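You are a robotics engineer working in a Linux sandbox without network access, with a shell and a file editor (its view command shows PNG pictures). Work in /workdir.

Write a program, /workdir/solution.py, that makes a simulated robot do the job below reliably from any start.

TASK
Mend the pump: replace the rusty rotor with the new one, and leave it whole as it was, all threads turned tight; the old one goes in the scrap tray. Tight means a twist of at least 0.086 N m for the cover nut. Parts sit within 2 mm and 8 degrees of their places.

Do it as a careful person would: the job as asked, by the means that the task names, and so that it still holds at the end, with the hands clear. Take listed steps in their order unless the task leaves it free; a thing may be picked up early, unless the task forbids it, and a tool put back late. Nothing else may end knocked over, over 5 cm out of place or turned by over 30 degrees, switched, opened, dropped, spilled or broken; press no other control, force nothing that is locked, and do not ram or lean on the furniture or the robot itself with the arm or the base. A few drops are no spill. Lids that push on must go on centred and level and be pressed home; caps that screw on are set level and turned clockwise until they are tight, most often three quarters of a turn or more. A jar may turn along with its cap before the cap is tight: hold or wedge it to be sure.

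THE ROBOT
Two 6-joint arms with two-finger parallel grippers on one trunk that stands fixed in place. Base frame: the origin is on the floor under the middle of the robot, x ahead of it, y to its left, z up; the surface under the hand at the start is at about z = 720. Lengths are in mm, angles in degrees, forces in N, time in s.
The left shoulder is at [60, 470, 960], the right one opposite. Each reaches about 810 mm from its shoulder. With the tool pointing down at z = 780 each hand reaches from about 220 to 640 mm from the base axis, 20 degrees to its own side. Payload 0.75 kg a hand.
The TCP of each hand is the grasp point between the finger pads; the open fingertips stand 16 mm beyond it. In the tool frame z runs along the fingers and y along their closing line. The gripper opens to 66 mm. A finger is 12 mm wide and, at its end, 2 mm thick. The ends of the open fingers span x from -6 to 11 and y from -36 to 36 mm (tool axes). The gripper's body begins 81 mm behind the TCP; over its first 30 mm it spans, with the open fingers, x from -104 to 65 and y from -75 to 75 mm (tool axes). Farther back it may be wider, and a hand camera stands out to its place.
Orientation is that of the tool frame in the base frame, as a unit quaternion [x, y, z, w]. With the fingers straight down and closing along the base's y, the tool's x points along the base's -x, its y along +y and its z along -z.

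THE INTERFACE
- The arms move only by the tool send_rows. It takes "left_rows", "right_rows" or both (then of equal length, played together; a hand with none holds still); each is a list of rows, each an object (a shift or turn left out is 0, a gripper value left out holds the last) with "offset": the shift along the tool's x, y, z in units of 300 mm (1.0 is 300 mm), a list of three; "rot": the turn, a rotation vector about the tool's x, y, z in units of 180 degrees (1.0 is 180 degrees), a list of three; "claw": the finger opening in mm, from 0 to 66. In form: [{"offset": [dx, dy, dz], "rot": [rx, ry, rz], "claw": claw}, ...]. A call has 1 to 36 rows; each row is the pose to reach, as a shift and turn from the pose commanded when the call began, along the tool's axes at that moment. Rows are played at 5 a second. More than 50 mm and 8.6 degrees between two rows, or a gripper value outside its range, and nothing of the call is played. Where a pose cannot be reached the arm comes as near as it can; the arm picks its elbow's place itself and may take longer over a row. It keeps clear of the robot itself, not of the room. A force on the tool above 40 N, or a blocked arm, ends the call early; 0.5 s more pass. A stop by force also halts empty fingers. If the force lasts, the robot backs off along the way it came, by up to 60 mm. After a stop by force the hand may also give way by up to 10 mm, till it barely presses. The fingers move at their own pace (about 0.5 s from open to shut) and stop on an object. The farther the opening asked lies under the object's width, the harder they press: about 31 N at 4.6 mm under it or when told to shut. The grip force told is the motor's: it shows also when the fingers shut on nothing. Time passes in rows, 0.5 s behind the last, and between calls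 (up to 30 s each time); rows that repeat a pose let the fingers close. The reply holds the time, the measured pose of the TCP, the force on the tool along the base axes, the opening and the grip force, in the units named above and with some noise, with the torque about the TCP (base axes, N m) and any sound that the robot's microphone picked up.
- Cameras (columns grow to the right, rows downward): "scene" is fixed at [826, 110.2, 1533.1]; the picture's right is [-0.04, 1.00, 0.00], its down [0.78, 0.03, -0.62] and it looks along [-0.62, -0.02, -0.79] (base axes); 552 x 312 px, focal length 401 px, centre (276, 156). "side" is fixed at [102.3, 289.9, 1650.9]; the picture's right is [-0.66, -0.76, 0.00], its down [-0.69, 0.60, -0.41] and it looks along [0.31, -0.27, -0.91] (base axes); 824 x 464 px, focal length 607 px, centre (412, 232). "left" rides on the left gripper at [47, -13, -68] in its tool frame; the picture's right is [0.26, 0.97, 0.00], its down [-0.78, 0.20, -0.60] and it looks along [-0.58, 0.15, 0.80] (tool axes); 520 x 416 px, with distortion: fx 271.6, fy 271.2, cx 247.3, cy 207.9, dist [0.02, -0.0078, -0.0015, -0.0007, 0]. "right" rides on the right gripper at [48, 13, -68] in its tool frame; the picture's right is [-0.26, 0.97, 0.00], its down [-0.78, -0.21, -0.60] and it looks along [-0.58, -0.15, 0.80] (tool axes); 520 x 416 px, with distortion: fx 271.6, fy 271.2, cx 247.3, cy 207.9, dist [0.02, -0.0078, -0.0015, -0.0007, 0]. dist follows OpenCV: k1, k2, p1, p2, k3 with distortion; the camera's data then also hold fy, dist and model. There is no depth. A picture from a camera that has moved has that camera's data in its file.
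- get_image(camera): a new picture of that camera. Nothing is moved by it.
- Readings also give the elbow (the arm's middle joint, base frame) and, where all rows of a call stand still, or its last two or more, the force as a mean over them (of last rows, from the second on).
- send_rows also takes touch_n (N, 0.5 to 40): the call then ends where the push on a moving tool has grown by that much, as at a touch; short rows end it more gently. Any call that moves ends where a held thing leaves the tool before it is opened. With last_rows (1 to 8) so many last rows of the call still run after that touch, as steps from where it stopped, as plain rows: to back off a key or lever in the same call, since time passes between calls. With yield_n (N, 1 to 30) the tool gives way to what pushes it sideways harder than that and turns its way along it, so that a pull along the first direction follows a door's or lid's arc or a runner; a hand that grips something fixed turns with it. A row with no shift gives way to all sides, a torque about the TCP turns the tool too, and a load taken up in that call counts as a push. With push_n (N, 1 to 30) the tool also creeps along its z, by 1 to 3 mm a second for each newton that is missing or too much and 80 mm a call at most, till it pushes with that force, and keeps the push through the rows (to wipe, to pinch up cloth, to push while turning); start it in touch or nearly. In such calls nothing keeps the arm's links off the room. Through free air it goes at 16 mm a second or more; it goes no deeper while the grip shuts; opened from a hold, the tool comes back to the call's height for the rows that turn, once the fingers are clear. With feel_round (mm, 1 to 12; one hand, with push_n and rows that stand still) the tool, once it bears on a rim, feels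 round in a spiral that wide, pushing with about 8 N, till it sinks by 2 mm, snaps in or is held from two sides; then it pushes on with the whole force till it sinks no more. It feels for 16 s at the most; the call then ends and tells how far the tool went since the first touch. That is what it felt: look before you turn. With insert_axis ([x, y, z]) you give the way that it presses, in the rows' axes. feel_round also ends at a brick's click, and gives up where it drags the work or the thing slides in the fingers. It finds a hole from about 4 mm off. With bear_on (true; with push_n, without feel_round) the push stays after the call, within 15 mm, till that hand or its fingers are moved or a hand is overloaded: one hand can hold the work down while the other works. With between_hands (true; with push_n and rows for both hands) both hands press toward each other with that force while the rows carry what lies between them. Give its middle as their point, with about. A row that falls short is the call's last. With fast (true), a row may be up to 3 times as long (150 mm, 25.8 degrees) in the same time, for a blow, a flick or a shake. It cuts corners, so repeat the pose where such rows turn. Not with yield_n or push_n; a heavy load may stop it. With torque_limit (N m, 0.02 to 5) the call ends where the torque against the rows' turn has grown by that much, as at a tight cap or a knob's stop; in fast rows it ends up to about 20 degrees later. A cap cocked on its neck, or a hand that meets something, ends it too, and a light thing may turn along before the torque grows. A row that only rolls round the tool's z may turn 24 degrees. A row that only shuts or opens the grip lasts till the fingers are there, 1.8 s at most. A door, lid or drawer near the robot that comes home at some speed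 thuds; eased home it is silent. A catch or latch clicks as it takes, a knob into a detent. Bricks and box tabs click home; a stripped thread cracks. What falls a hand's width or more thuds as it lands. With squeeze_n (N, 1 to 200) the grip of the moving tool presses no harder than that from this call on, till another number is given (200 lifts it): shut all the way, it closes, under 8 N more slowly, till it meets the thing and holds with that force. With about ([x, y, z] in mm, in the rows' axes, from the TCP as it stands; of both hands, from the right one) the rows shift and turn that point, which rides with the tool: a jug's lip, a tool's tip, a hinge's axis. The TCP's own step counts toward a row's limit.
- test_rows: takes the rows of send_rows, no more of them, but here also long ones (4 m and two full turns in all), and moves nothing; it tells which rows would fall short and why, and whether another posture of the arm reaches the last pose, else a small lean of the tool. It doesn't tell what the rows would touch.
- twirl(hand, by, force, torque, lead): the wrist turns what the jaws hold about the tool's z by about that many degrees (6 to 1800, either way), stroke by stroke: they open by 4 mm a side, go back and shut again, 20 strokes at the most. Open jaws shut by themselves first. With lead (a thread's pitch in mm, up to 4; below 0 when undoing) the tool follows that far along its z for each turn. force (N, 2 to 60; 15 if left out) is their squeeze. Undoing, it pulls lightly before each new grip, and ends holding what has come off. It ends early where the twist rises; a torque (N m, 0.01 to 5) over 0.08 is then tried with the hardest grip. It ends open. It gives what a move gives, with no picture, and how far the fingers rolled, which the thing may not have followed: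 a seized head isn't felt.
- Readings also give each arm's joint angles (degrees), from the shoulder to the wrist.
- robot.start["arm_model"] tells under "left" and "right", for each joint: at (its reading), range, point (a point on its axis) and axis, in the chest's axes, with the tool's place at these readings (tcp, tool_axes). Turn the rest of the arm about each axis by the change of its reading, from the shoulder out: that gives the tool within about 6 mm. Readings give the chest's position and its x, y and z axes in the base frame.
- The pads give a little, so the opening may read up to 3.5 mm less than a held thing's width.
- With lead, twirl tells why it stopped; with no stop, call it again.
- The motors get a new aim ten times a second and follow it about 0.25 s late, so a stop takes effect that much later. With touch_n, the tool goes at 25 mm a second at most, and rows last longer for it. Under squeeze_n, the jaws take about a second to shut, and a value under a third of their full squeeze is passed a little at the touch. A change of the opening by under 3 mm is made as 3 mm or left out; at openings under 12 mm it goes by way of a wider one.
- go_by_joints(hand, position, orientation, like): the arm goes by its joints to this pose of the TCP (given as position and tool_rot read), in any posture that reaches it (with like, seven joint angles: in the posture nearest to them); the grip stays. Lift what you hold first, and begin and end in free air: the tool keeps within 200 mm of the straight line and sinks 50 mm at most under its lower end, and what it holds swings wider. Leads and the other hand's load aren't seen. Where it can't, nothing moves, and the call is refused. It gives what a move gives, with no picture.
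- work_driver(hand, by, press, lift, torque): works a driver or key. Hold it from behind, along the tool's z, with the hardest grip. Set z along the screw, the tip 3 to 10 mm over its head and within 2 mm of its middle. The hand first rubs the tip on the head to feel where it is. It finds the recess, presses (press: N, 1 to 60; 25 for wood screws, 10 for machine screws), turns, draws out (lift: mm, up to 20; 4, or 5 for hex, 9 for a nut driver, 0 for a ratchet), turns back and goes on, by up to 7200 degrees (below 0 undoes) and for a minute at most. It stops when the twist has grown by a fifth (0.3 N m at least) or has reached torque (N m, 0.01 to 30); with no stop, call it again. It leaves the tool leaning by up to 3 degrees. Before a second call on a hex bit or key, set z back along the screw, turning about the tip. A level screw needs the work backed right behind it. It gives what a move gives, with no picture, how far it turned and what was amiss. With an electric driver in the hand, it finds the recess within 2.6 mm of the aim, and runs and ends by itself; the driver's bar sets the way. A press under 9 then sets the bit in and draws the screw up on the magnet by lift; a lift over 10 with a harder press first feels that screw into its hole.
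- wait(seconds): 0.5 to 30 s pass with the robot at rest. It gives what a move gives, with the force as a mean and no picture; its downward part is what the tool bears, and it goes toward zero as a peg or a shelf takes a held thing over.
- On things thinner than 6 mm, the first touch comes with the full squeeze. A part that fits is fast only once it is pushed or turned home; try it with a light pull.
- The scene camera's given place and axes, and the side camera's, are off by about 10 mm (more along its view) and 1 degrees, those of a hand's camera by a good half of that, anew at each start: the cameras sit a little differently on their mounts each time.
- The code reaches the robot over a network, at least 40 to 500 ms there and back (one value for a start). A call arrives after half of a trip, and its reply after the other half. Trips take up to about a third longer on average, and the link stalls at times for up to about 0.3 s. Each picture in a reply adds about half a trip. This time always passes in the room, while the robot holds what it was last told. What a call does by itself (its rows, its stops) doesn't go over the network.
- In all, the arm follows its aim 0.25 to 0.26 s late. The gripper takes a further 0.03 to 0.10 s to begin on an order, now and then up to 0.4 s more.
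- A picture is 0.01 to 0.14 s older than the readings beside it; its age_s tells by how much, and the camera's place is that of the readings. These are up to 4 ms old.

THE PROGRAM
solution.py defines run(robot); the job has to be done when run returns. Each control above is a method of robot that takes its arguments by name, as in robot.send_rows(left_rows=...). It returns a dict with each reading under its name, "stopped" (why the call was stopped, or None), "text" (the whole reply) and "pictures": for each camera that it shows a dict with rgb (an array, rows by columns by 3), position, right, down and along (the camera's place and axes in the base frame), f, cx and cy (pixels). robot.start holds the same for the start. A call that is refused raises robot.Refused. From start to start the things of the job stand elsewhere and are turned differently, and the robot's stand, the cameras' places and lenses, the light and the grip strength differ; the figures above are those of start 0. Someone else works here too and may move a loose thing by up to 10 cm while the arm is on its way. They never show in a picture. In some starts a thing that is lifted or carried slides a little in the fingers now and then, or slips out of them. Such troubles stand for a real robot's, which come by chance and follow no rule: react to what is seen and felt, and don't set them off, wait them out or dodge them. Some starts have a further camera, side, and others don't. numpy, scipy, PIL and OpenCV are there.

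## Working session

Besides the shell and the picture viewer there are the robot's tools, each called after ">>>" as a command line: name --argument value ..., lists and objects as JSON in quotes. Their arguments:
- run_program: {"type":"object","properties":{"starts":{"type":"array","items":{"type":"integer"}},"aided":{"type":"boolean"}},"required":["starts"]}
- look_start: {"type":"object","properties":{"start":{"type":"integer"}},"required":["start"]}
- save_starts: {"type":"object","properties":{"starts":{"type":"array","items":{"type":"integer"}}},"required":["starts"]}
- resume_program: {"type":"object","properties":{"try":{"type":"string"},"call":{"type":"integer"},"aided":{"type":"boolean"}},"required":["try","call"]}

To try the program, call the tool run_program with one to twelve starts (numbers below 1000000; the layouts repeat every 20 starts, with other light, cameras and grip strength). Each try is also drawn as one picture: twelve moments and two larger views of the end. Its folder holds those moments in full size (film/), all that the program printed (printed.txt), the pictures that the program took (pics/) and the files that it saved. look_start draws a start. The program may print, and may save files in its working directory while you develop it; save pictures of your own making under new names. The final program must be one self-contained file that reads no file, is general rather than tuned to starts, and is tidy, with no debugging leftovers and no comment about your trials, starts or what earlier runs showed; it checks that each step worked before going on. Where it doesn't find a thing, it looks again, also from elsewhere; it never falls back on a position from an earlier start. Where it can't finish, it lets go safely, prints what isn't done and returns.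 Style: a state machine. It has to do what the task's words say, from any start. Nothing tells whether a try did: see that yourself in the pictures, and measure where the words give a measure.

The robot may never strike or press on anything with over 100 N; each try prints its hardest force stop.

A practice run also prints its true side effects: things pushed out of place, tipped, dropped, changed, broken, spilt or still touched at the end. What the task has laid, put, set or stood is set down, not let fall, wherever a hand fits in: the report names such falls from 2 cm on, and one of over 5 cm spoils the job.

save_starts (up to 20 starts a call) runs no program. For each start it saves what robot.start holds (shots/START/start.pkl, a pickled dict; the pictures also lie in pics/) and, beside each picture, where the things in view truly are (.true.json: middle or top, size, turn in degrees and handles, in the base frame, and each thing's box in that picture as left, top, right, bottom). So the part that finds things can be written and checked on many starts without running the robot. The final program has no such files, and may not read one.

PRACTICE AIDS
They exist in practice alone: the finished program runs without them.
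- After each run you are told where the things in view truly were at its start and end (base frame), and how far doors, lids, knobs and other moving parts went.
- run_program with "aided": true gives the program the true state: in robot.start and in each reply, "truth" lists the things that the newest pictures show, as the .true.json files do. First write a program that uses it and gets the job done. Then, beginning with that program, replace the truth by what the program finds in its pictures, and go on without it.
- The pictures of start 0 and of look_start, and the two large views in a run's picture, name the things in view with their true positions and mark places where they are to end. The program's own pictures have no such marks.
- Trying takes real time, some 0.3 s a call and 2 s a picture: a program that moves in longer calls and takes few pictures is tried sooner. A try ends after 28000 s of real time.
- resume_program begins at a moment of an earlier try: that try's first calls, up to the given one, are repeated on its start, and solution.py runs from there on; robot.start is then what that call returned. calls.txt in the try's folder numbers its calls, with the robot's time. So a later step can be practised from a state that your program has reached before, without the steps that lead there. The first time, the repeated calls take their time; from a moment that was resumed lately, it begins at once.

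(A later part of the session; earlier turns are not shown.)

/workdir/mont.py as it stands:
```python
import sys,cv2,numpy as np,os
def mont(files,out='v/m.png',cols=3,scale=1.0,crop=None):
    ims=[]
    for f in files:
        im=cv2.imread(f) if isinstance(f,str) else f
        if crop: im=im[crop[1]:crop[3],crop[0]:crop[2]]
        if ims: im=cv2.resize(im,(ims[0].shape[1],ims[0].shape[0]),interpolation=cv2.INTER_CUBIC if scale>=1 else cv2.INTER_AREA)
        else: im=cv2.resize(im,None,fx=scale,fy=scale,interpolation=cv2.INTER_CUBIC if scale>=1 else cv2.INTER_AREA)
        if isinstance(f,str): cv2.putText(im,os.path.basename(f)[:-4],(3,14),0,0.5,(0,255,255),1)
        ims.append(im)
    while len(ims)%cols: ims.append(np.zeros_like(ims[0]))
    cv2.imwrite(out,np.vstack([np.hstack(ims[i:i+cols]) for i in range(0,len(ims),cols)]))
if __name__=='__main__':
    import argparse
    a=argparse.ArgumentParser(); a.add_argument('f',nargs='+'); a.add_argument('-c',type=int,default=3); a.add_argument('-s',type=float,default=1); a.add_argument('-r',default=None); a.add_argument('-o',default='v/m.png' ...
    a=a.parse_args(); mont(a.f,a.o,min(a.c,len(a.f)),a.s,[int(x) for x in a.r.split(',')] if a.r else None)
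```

>>> run_program --starts '[156,157,158,159,160,161,162,163,164,165,166,167]' --aided true

```text
start 156: the program ran to its end; ended at 1278 s after 761 calls; force stops 0; side effects: none; picture: runs/044_start156/film.png
truly, at the start (base frame, mm): rotor middle [436.0, -173.0, 751.0], turned -74.0 degrees; pump cover middle [320.0, 20.0, 786.0], turned -90.0 degrees; cover nut middle [320.0, 68.0, 788.0], turned -90.0 degrees; cover nut middle [320.0, -28.0, 788.0], turned -90.0 degrees; rusty rotor middle [320.0, 20.0, 781.0], turned -90.0 degrees; scrap top [360.0, 190.0, 724.0], turned -90.0 degrees; rotor rest middle [394.0, -173.0, 731.0], turned -56.0 degrees; leaflet middle [584.0, -62.0, 853.0], turned -90.0 degrees; kitchen roll middle [570.0, 220.0, 835.0], turned 90.0 degrees; scrap tray middle [360.0, 190.0, 735.0], turned -90.0 degrees; folded blue shorts middle [279.0, -462.0, 744.0], turned -89.0 degrees; folded blue shorts middle [283.0, -458.0, 728.0], turned -91.0 degrees; oil can middle [770.0, 220.0, 813.0], turned 160.0 degrees
truly, at the end (base frame, mm): rotor middle [320.0, 20.0, 781.0], turned -89.0 degrees; pump cover middle [320.0, 20.0, 786.0], turned -90.0 degrees; cover nut middle [320.0, 68.0, 788.0], turned -150.0 degrees; cover nut middle [320.0, -28.0, 788.0], turned 148.0 degrees; rusty rotor middle [363.0, 193.0, 755.0], turned -45.0 degrees; scrap top [360.0, 190.0, 724.0], turned -90.0 degrees; folded blue shorts middle [279.0, -462.0, 744.0], turned -89.0 degrees; folded blue shorts middle [283.0, -458.0, 728.0], turned -91.0 degrees; scrap tray middle [360.0, 190.0, 735.0], turned -90.0 degrees; rotor rest middle [394.0, -173.0, 731.0], turned -56.0 degrees; kitchen roll middle [570.0, 220.0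, 835.0], turned 90.0 degrees
Setback in scrap_old_rotor: the rusty rotor slipped out of the fingers
A nut is turned to 0.19 N m.
A nut is turned to 0.22 N m.
The pump is mended.

start 157: the program ran to its end; ended at 1489 s after 756 calls; force stops 0; side effects: none; picture: runs/044_start157/film.png
truly, at the start (base frame, mm): rotor middle [334.0, -123.0, 751.0], turned -34.0 degrees; pump cover middle [370.0, 20.0, 786.0], turned -90.0 degrees; cover nut middle [370.0, 68.0, 788.0], turned -90.0 degrees; cover nut middle [370.0, -28.0, 788.0], turned -90.0 degrees; rusty rotor middle [370.0, 20.0, 781.0], turned -90.0 degrees; scrap top [410.0, 190.0, 724.0], turned -90.0 degrees; scrap tray middle [410.0, 190.0, 735.0], turned -90.0 degrees; rotor rest middle [440.0, -150.0, 731.0], turned -90.0 degrees; kitchen roll middle [620.0, 220.0, 835.0], turned 90.0 degrees; leaflet middle [634.0, -62.0, 853.0], turned -90.0 degrees
truly, at the end (base frame, mm): rotor middle [370.0, 20.0, 781.0], turned 88.0 degrees; pump cover middle [370.0, 20.0, 786.0], turned -90.0 degrees; cover nut middle [370.0, 68.0, 788.0], turned 151.0 degrees; cover nut middle [370.0, -28.0, 788.0], turned 149.0 degrees; rusty rotor middle [415.0, 193.0, 755.0], turned -135.0 degrees; scrap top [410.0, 190.0, 724.0], turned -90.0 degrees; folded blue shorts middle [329.0, -462.0, 744.0], turned -89.0 degrees; folded blue shorts middle [334.0, -458.0, 728.0], turned -91.0 degrees; scrap tray middle [410.0, 190.0, 735.0], turned -90.0 degrees; rotor rest middle [440.0, -150.0, 731.0], turned -90.0 degrees; kitchen roll middle [620.0, 220.0, 835.0], turned 90.0 degrees
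A nut is turned to 0.19 N m.
A nut is turned to 0.17 N m.
The pump is mended.

start 158: the program ran to its end; ended at 1521 s after 702 calls; force stops 0; side effects: none; picture: runs/044_start158/film.png
truly, at the start (base frame, mm): rotor middle [363.0, -145.0, 751.0], turned 38.0 degrees; pump cover middle [370.0, -30.0, 786.0], turned -90.0 degrees; cover nut middle [370.0, 18.0, 788.0], turned -90.0 degrees; cover nut middle [370.0, -78.0, 788.0], turned -90.0 degrees; rusty rotor middle [370.0, -30.0, 781.0], turned -90.0 degrees; scrap top [410.0, 140.0, 724.0], turned -90.0 degrees; scrap tray middle [410.0, 140.0, 735.0], turned -90.0 degrees; kitchen roll middle [620.0, 170.0, 835.0], turned 90.0 degrees; rotor rest middle [440.0, -200.0, 731.0], turned -90.0 degrees; leaflet middle [634.0, -112.0, 853.0], turned -90.0 degrees
truly, at the end (base frame, mm): rotor middle [370.0, -30.0, 781.0], turned 0.0 degrees; pump cover middle [370.0, -30.0, 786.0], turned -90.0 degrees; cover nut middle [370.0, 18.0, 788.0], turned 148.0 degrees; cover nut middle [370.0, -78.0, 788.0], turned 88.0 degrees; rusty rotor middle [413.0, 143.0, 755.0], turned 44.0 degrees; scrap top [410.0, 140.0, 724.0], turned -90.0 degrees; folded blue shorts middle [329.0, -512.0, 744.0], turned -89.0 degrees; folded blue shorts middle [333.0, -508.0, 728.0], turned -91.0 degrees; rotor rest middle [440.0, -200.0, 731.0], turned -90.0 degrees; scrap tray middle [410.0, 140.0, 735.0], turned -90.0 degrees; kitchen roll middle [620.0, 170.0, 835.0], turned 90.0 degrees
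A nut is turned to 0.21 N m.
A nut is turned to 0.21 N m.
The pump is mended.

start 159: the program ran to its end; ended at 1095 s after 686 calls; force stops 0; side effects: none; picture: runs/044_start159/film.png
truly, at the start (base frame, mm): rotor middle [417.0, -161.0, 751.0], turned -148.0 degrees; pump cover middle [420.0, 70.0, 786.0], turned -90.0 degrees; cover nut middle [420.0, 118.0, 788.0], turned -90.0 degrees; cover nut middle [420.0, 22.0, 788.0], turned -90.0 degrees; rusty rotor middle [420.0, 70.0, 781.0], turned -90.0 degrees; scrap top [460.0, 240.0, 724.0], turned -90.0 degrees; rotor rest middle [490.0, -100.0, 731.0], turned -90.0 degrees; scrap tray middle [460.0, 240.0, 735.0], turned -90.0 degrees; kitchen roll middle [670.0, 270.0, 835.0], turned 90.0 degrees; leaflet middle [684.0, -12.0, 853.0], turned -90.0 degrees; folded blue shorts middle [379.0, -412.0, 744.0], turned -89.0 degrees; folded blue shorts middle [383.0, -408.0, 728.0], turned -91.0 degrees
truly, at the end (base frame, mm): rotor middle [420.0, 70.0, 781.0], turned -90.0 degrees; pump cover middle [420.0, 70.0, 786.0], turned -90.0 degrees; cover nut middle [420.0, 118.0, 788.0], turned 150.0 degrees; cover nut middle [420.0, 22.0, 788.0], turned 149.0 degrees; rusty rotor middle [464.0, 243.0, 755.0], turned -136.0 degrees; scrap top [460.0, 240.0, 724.0], turned -90.0 degrees; folded blue shorts middle [379.0, -412.0, 744.0], turned -89.0 degrees; folded blue shorts middle [383.0, -408.0, 728.0], turned -91.0 degrees; scrap tray middle [460.0, 240.0, 735.0], turned -90.0 degrees; kitchen roll middle [670.0, 270.0, 835.0], turned 90.0 degrees
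A nut is turned to 0.23 N m.
A nut is turned to 0.18 N m.
The pump is mended.

start 160: the program ran to its end; ended at 1178 s after 669 calls; force stops 0; side effects: none; picture: runs/044_start160/film.png
truly, at the start (base frame, mm): rotor middle [467.0, -18.0, 751.0], turned -99.0 degrees; pump cover middle [370.0, 70.0, 786.0], turned -90.0 degrees; cover nut middle [370.0, 118.0, 788.0], turned -90.0 degrees; cover nut middle [370.0, 22.0, 788.0], turned -90.0 degrees; rusty rotor middle [370.0, 70.0, 781.0], turned -90.0 degrees; scrap top [410.0, 240.0, 724.0], turned -90.0 degrees; kitchen roll middle [620.0, 270.0, 835.0], turned 90.0 degrees; scrap tray middle [410.0, 240.0, 735.0], turned -90.0 degrees; rotor rest middle [440.0, -100.0, 731.0], turned -90.0 degrees; leaflet middle [634.0, -12.0, 853.0], turned -90.0 degrees
truly, at the end (base frame, mm): rotor middle [370.0, 70.0, 781.0], turned -88.0 degrees; pump cover middle [370.0, 70.0, 786.0], turned -90.0 degrees; cover nut middle [370.0, 118.0, 788.0], turned 151.0 degrees; cover nut middle [370.0, 22.0, 788.0], turned 147.0 degrees; rusty rotor middle [410.0, 245.0, 755.0], turned -136.0 degrees; scrap top [410.0, 240.0, 724.0], turned -90.0 degrees; folded blue shorts middle [329.0, -412.0, 744.0], turned -89.0 degrees; folded blue shorts middle [333.0, -408.0, 728.0], turned -91.0 degrees; scrap tray middle [410.0, 240.0, 735.0], turned -90.0 degrees; kitchen roll middle [620.0, 270.0, 835.0], turned 90.0 degrees; rotor rest middle [440.0, -100.0, 731.0], turned -90.0 degrees
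A nut is turned to 0.18 N m.
A nut is turned to 0.21 N m.
The pump is mended.

start 161: the program ran to its end; ended at 1091 s after 677 calls; force stops 0; side effects: none; picture: runs/044_start161/film.png
truly, at the start (base frame, mm): rotor middle [383.0, -211.0, 751.0], turned 112.0 degrees; pump cover middle [320.0, 20.0, 786.0], turned -90.0 degrees; cover nut middle [320.0, 68.0, 788.0], turned -90.0 degrees; cover nut middle [320.0, -28.0, 788.0], turned -90.0 degrees; rusty rotor middle [320.0, 20.0, 781.0], turned -90.0 degrees; scrap top [360.0, 190.0, 724.0], turned -90.0 degrees; kitchen roll middle [570.0, 220.0, 835.0], turned 90.0 degrees; scrap tray middle [360.0, 190.0, 735.0], turned -90.0 degrees; rotor rest middle [426.0, -181.0, 731.0], turned -129.0 degrees; leaflet middle [584.0, -62.0, 853.0], turned -90.0 degrees; folded blue shorts middle [279.0, -462.0, 744.0], turned -89.0 degrees; folded blue shorts middle [283.0, -458.0, 728.0], turned -91.0 degrees; oil can middle [770.0, 220.0, 813.0], turned 160.0 degrees
truly, at the end (base frame, mm): rotor middle [320.0, 20.0, 781.0], turned 90.0 degrees; pump cover middle [320.0, 20.0, 786.0], turned -90.0 degrees; cover nut middle [320.0, 68.0, 788.0], turned -150.0 degrees; cover nut middle [320.0, -28.0, 788.0], turned 149.0 degrees; rusty rotor middle [362.0, 186.0, 755.0], turned -136.0 degrees; scrap top [360.0, 190.0, 724.0], turned -90.0 degrees; folded blue shorts middle [279.0, -462.0, 744.0], turned -89.0 degrees; folded blue shorts middle [283.0, -458.0, 728.0], turned -91.0 degrees; scrap tray middle [360.0, 190.0, 735.0], turned -90.0 degrees; kitchen roll middle [570.0, 220.0, 835.0], turned 90.0 degrees; rotor rest middle [426.0, -181.0, 731.0], turned -129.0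 degrees
A nut is turned to 0.22 N m.
A nut is turned to 0.21 N m.
The pump is mended.

start 162: the program ran to its end; ended at 1155 s after 695 calls; force stops 0; side effects: none; picture: runs/044_start162/film.png
truly, at the start (base frame, mm): rotor middle [328.0, -213.0, 751.0], turned 35.0 degrees; pump cover middle [370.0, 20.0, 786.0], turned -90.0 degrees; cover nut middle [370.0, 68.0, 788.0], turned -90.0 degrees; cover nut middle [370.0, -28.0, 788.0], turned -90.0 degrees; rusty rotor middle [370.0, 20.0, 781.0], turned -90.0 degrees; scrap top [410.0, 190.0, 724.0], turned -90.0 degrees; rotor rest middle [318.0, -172.0, 731.0], turned -115.0 degrees; scrap tray middle [410.0, 190.0, 735.0], turned -90.0 degrees; kitchen roll middle [620.0, 220.0, 835.0], turned 90.0 degrees; leaflet middle [634.0, -62.0, 853.0], turned -90.0 degrees; folded blue shorts middle [329.0, -462.0, 744.0], turned -89.0 degrees; folded blue shorts middle [333.0, -458.0, 728.0], turned -91.0 degrees
truly, at the end (base frame, mm): rotor middle [370.0, 20.0, 781.0], turned 180.0 degrees; pump cover middle [370.0, 20.0, 786.0], turned -90.0 degrees; cover nut middle [370.0, 68.0, 788.0], turned 31.0 degrees; cover nut middle [370.0, -28.0, 788.0], turned 150.0 degrees; rusty rotor middle [412.0, 194.0, 755.0], turned -135.0 degrees; scrap top [410.0, 190.0, 724.0], turned -90.0 degrees; folded blue shorts middle [329.0, -462.0, 744.0], turned -89.0 degrees; folded blue shorts middle [333.0, -458.0, 728.0], turned -91.0 degrees; rotor rest middle [318.0, -172.0, 731.0], turned -115.0 degrees; scrap tray middle [410.0, 190.0, 735.0], turned -90.0 degrees; kitchen roll middle [620.0, 220.0, 835.0], turned 90.0 degrees
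A nut is turned to 0.20 N m.
A nut is turned to 0.17 N m.
The pump is mended.

start 163: the program ran to its end; ended at 1453 s after 751 calls; force stops 0; side effects: none; picture: runs/044_start163/film.png
truly, at the start (base frame, mm): rotor middle [425.0, -210.0, 751.0], turned 125.0 degrees; pump cover middle [420.0, 20.0, 786.0], turned -90.0 degrees; cover nut middle [420.0, 68.0, 788.0], turned -90.0 degrees; cover nut middle [420.0, -28.0, 788.0], turned -90.0 degrees; rusty rotor middle [420.0, 20.0, 781.0], turned -90.0 degrees; scrap top [460.0, 190.0, 724.0], turned -90.0 degrees; scrap tray middle [460.0, 190.0, 735.0], turned -90.0 degrees; rotor rest middle [490.0, -150.0, 731.0], turned -90.0 degrees; kitchen roll middle [670.0, 220.0, 835.0], turned 90.0 degrees
truly, at the end (base frame, mm): rotor middle [420.0, 20.0, 781.0], turned 179.0 degrees; pump cover middle [420.0, 20.0, 786.0], turned -90.0 degrees; cover nut middle [420.0, 68.0, 788.0], turned 152.0 degrees; cover nut middle [420.0, -28.0, 788.0], turned -32.0 degrees; rusty rotor middle [460.0, 186.0, 755.0], turned 46.0 degrees; scrap top [460.0, 190.0, 724.0], turned -90.0 degrees; folded blue shorts middle [379.0, -462.0, 744.0], turned -89.0 degrees; folded blue shorts middle [384.0, -458.0, 728.0], turned -91.0 degrees; scrap tray middle [460.0, 190.0, 735.0], turned -90.0 degrees; rotor rest middle [490.0, -150.0, 731.0], turned -90.0 degrees; kitchen roll middle [670.0, 220.0, 835.0], turned 90.0 degrees
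Setback in fit_new_rotor: the new rotor is no longer where it was
A nut is turned to 0.17 N m.
A nut is turned to 0.19 N m.
The pump is mended.

start 164: the program ran to its end; ended at 1523 s after 636 calls; force stops 0; side effects: none; picture: runs/044_start164/film.png
truly, at the start (base frame, mm): rotor middle [414.0, -134.0, 751.0], turned 167.0 degrees; pump cover middle [320.0, 20.0, 786.0], turned -90.0 degrees; cover nut middle [320.0, 68.0, 788.0], turned -90.0 degrees; cover nut middle [320.0, -28.0, 788.0], turned -90.0 degrees; rusty rotor middle [320.0, 20.0, 781.0], turned -90.0 degrees; scrap top [320.0, 168.0, 724.0], turned 177.0 degrees; kitchen roll middle [570.0, 220.0, 835.0], turned 90.0 degrees; rotor rest middle [393.0, -193.0, 731.0], turned -74.0 degrees; scrap tray middle [320.0, 168.0, 735.0], turned 177.0 degrees; leaflet middle [584.0, -62.0, 853.0], turned -90.0 degrees; folded blue shorts middle [279.0, -462.0, 744.0], turned -89.0 degrees; folded blue shorts middle [283.0, -458.0, 728.0], turned -91.0 degrees; oil can middle [770.0, 220.0, 813.0], turned 160.0 degrees
truly, at the end (base frame, mm): outer rotor ring middle [320.0, 23.0, 767.0], turned -90.0 degrees; rotor middle [414.0, -134.0, 751.0], turned 167.0 degrees; pump cover middle [162.0, 120.0, 732.0], turned 88.0 degrees; cover nut middle [416.0, 76.0, 725.0], turned 14.0 degrees; cover nut middle [416.0, 123.0, 725.0], turned -31.0 degrees; rusty rotor middle [320.0, 20.0, 781.0], turned -90.0 degrees; scrap top [326.0, 176.0, 724.0], turned 177.0 degrees; folded blue shorts middle [279.0, -462.0, 744.0], turned -89.0 degrees; folded blue shorts middle [283.0, -458.0, 728.0], turned -91.0 degrees; kitchen roll middle [570.0, 220.0, 835.0], turned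 90.0 degrees; rotor rest middle [393.0, -193.0, 731.0], turned -74.0 degrees; scrap tray middle [326.0, 176.0, 735.0], turned 177.0 degrees; wooden stool middle [698.0, -508.0, 930.0], turned 90.0 degrees
Setback in take_cover_off: the cover slipped out of the fingers
Setback in turn_over: no hand can move the cover from where it is
Setback in turn_over: the fingers missed the cover
Setback in turn_over: no hand can move the cover from where it is
Stopped, as the cover is nowhere to be seen. Not done: scrap old rotor, fit new rotor, put cover on, put nut on

start 165: the program ran to its end; ended at 1355 s after 701 calls; force stops 0; side effects: none; picture: runs/044_start165/film.png
truly, at the start (base frame, mm): rotor middle [448.0, -197.0, 751.0], turned 102.0 degrees; pump cover middle [320.0, 20.0, 786.0], turned -90.0 degrees; cover nut middle [320.0, 68.0, 788.0], turned -90.0 degrees; cover nut middle [320.0, -28.0, 788.0], turned -90.0 degrees; rusty rotor middle [320.0, 20.0, 781.0], turned -90.0 degrees; scrap top [360.0, 190.0, 724.0], turned -90.0 degrees; scrap tray middle [360.0, 190.0, 735.0], turned -90.0 degrees; kitchen roll middle [570.0, 220.0, 835.0], turned 90.0 degrees; rotor rest middle [390.0, -150.0, 731.0], turned -90.0 degrees; leaflet middle [584.0, -62.0, 853.0], turned -90.0 degrees
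truly, at the end (base frame, mm): rotor middle [320.0, 20.0, 781.0], turned 89.0 degrees; pump cover middle [320.0, 21.0, 786.0], turned -90.0 degrees; cover nut middle [320.0, 68.0, 788.0], turned -148.0 degrees; cover nut middle [320.0, -28.0, 788.0], turned -31.0 degrees; rusty rotor middle [363.0, 194.0, 755.0], turned -135.0 degrees; scrap top [360.0, 190.0, 724.0], turned -90.0 degrees; folded blue shorts middle [279.0, -462.0, 744.0], turned -89.0 degrees; folded blue shorts middle [283.0, -458.0, 728.0], turned -91.0 degrees; scrap tray middle [360.0, 190.0, 735.0], turned -90.0 degrees; kitchen roll middle [570.0, 220.0, 835.0], turned 90.0 degrees; rotor rest middle [390.0, -150.0, 731.0], turned -90.0 degrees
A nut is turned to 0.21 N m.
A nut is turned to 0.20 N m.
The pump is mended.

start 166: the program ran to its end; ended at 1313 s after 705 calls; force stops 0; side effects: none; picture: runs/044_start166/film.png
truly, at the start (base frame, mm): rotor middle [361.0, -128.0, 751.0], turned -91.0 degrees; pump cover middle [420.0, 20.0, 786.0], turned -90.0 degrees; cover nut middle [420.0, 68.0, 788.0], turned -90.0 degrees; cover nut middle [420.0, -28.0, 788.0], turned -90.0 degrees; rusty rotor middle [420.0, 20.0, 781.0], turned -90.0 degrees; scrap top [460.0, 190.0, 724.0], turned -90.0 degrees; scrap tray middle [460.0, 190.0, 735.0], turned -90.0 degrees; kitchen roll middle [670.0, 220.0, 835.0], turned 90.0 degrees; rotor rest middle [405.0, -152.0, 731.0], turned -78.0 degrees
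truly, at the end (base frame, mm): rotor middle [420.0, 20.0, 781.0], turned -90.0 degrees; pump cover middle [420.0, 20.0, 786.0], turned -90.0 degrees; cover nut middle [420.0, 68.0, 788.0], turned 150.0 degrees; cover nut middle [420.0, -28.0, 788.0], turned -152.0 degrees; rusty rotor middle [463.0, 185.0, 755.0], turned -134.0 degrees; scrap top [460.0, 190.0, 724.0], turned -90.0 degrees; folded blue shorts middle [379.0, -462.0, 744.0], turned -89.0 degrees; folded blue shorts middle [384.0, -458.0, 728.0], turned -91.0 degrees; rotor rest middle [405.0, -152.0, 731.0], turned -78.0 degrees; scrap tray middle [460.0, 190.0, 735.0], turned -90.0 degrees
A nut is turned to 0.22 N m.
A nut is turned to 0.20 N m.
The pump is mended.

start 167: the program ran to its end; ended at 1079 s after 676 calls; force stops 0; side effects: none; picture: runs/044_start167/film.png
truly, at the start (base frame, mm): rotor middle [453.0, 103.0, 751.0], turned -145.0 degrees; pump cover middle [370.0, 120.0, 786.0], turned -90.0 degrees; cover nut middle [370.0, 168.0, 788.0], turned -90.0 degrees; cover nut middle [370.0, 72.0, 788.0], turned -90.0 degrees; rusty rotor middle [370.0, 120.0, 781.0], turned -90.0 degrees; scrap top [410.0, 290.0, 724.0], turned -90.0 degrees; rotor rest middle [467.0, 61.0, 731.0], turned -91.0 degrees; scrap tray middle [410.0, 290.0, 735.0], turned -90.0 degrees; leaflet middle [647.0, 37.0, 853.0], turned -91.0 degrees; kitchen roll middle [620.0, 320.0, 835.0], turned 90.0 degrees; folded blue shorts middle [329.0, -362.0, 744.0], turned -89.0 degrees; folded blue shorts middle [333.0, -358.0, 728.0], turned -91.0 degrees
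truly, at the end (base frame, mm): rotor middle [370.0, 120.0, 781.0], turned 180.0 degrees; pump cover middle [370.0, 120.0, 786.0], turned -90.0 degrees; cover nut middle [370.0, 168.0, 788.0], turned 150.0 degrees; cover nut middle [370.0, 72.0, 788.0], turned 148.0 degrees; rusty rotor middle [413.0, 294.0, 755.0], turned -134.0 degrees; scrap top [410.0, 290.0, 724.0], turned -90.0 degrees; folded blue shorts middle [329.0, -362.0, 744.0], turned -89.0 degrees; folded blue shorts middle [333.0, -358.0, 728.0], turned -91.0 degrees; scrap tray middle [410.0, 290.0, 735.0], turned -90.0 degrees; kitchen roll middle [620.0, 320.0, 835.0], turned 90.0 degrees
A nut is turned to 0.22 N m.
A nut is turned to 0.24 N m.
The pump is mended.
```

```bash
cd /workdir && cat lg.sh show.py && grep -n "=== STATE\|TROUBLE" runs/044_start164/log.txt | cut -c1-200
```

```text
#!/bin/bash
# lg.sh RUN [from] [to] [extra grep -v pattern]: compact log
awk -v a=${2:-0} -v b=${3:-99999} '{n=substr($1,2)+0} /^\[/{p=(n>=a&&n<=b)} p' runs/$1/log.txt | grep -v -E "${4:-XXXX}" | sed -E -e 's/ lean -?0.0 -?0.0//g' -e 's/  +/ /g' -e 's/\[ /[/g' -e 's/send_rows //' -e 's/-> (None|True) //' -e 's/ Job//' | cut -c1-${W:-200}
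"""show.py RUN n1 n2 ... [-s scale] [-c cols] [-r crop] [-n nofits] : views by call number, with fit overlays"""
import pickle,cv2,numpy as np,sys
from mont import mont
def recs(run): return {r['n']:r for r in pickle.load(open(f'runs/{run}/views.pkl','rb'))}
def load(r):
    from sol import View
    v=View(dict(r['pic'],rgb=cv2.imdecode(r['png'],1))); v.n=r['n']; v.rgb=cv2.imdecode(r['png'],1)
    for k in('camera','tool','lens','opening'):
        if k in r: setattr(v,k,r[k])
    v.maps['free']=np.unpackbits(r['free']).reshape(v.maps['free'].shape).astype(np.float32); return v
def dots(im,uv,k,col,off=(0,0)):
    for u in np.clip(uv,-2000,2000): cv2.circle(im,tuple(np.round(((u-off+.5)*k-.5)*16).astype(int)),14,col,-1,cv2.LINE_AA,4)
def img(r,k=1,crop=None,fits=True):
    im=cv2.imdecode(r['png'],1)[:,:,::-1]; crop=crop or [0,0,im.shape[1],im.shape[0]]
    im=cv2.resize(im[crop[1]:crop[3],crop[0]:crop[2]],None,fx=k,fy=k,interpolation=cv2.INTER_CUBIC if k>=1 else cv2.INTER_AREA)
    if fits:
        for uv,px,sc in r.get('fits',[]):
            g=np.linalg.norm(uv-px,axis=1)<1.2; dots(im,uv[g],k,(0,255,0),crop[:2]); dots(im,uv[~g],k,(0,0,255),crop[:2])
    cv2.putText(im,str(r['n']),(3,14),0,0.5,(0,255,255),1); return im
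if __name__=='__main__':
    import argparse
    a=argparse.ArgumentParser(); a.add_argument('run'); a.add_argument('ns',nargs='*'); a.add_argument('-c',type=int,default=3); a.add_argument('-s',type=float,default=1); a.add_argument('-r'); a.add_argument('-n',action='store_true'); a=a.parse_args()
    R=recs(a.run); ns=[]
    for n in a.ns: ns+=[m for m in R if int(n.split(':')[0])<=m<=int(n.split(':')[-1])]
    if not ns: print(list(R))
    else: mont([img(R[n],a.s,[int(x) for x in a.r.split(',')] if a.r else None,not a.n) for n in ns],cols=min(a.c,len(ns)))
1:[0 0s] === STATE survey
221:[49 83s] === STATE check
241:[57 124s] === STATE take_nut_off
499:[154 292s] === STATE check
525:[164 306s] === STATE take_nut_off
800:[270 482s] === STATE check
826:[279 496s] === STATE take_cover_off
888:[302 541s]    move right <-28.6 -157.4 130.1 yaw 45 lean -0.3 0.1 v> 12 None TROUBLE the cover slipped out of the fingers
889:[302 541s]   travel Job right <-28.6 -157.4 60.2 yaw 45 lean -0.3 0.1 v> TROUBLE the cover slipped out of the fingers
890:[302 541s]  set_down Job right <-30.0 -159.0 0.0 yaw -45 lean 0.0 0.0> TROUBLE the cover slipped out of the fingers
891:[302 541s] take_cover_off Job TROUBLE the cover slipped out of the fingers
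892:[302 541s] === STATE recover
897:[304 544s] === STATE check
1476:[322 587s] === STATE turn_over
1640:[381 697s] === STATE check
2869:[413 824s] === STATE turn_over
2870:[413 824s]   route Room [right left] cover [[<-23.3 -150.0 55.5 yaw 90 lean 70.0 0.0> 14.12] [<-68.3 -150.0 55.5 yaw 90 lean 70.0 0.0> 14.19] [<-95.3 -15.0 55.5 yaw 90 lean 70.0 0.0> 14.42] [<-41
2871:[413 824s]  arrange Job cover [[<-23.3 -150.0 55.5 yaw 90 lean 70.0 0.0> 14.12] [<-68.3 -150.0 55.5 yaw 90 lean 70.0 0.0> 14.19] [<-95.3 -15.0 55.5 yaw 90 lean 70.0 0.0> 14.42] [<-41.3 -186.0 55.
2872:[413 824s] turn_over Job TROUBLE no hand can move the cover from where it is
2873:[413 824s] === STATE recover
2878:[415 841s] === STATE check
2905:[423 851s] === STATE push_clear
2933:[435 883s] === STATE check
3469:[451 924s] === STATE turn_over
3517:[468 970s]   grip Job left cover <-21.0 7.7 -8.9 yaw 90 lean -0.0 -40.0> TROUBLE the fingers missed the cover
3518:[468 970s]  take Job left cover <-21.0 7.7 -8.9 yaw 90 lean -0.0 -40.0> TROUBLE the fingers missed the cover
3519:[468 970s] turn_over Job TROUBLE the fingers missed the cover
3520:[468 970s] === STATE recover
3525:[470 976s] === STATE check
3551:[478 987s] === STATE turn_over
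3684:[534 1089s] === STATE check
4359:[550 1129s] === STATE turn_over
4360:[550 1129s]   route Room [right left] cover [[<-23.3 -150.0 55.5 yaw 90 lean 70.0 0.0> 14.12] [<-68.3 -150.0 55.5 yaw 90 lean 70.0 0.0> 14.16] [<-86.3 -114.0 55.5 yaw 90 lean 70.0 0.0> 14.36] [<-
4361:[550 1129s]  arrange Job cover [[<-23.3 -150.0 55.5 yaw 90 lean 70.0 0.0> 14.12] [<-68.3 -150.0 55.5 yaw 90 lean 70.0 0.0> 14.16] [<-86.3 -114.0 55.5 yaw 90 lean 70.0 0.0> 14.36] [<-95.3 -15.0 55
4362:[550 1129s] turn_over Job TROUBLE no hand can move the cover from where it is
4363:[550 1129s] === STATE recover
4368:[552 1160s] === STATE check
4394:[560 1170s] === STATE push_clear
4410:[566 1192s] === STATE check
6816:[634 1485s] === STATE finish
```

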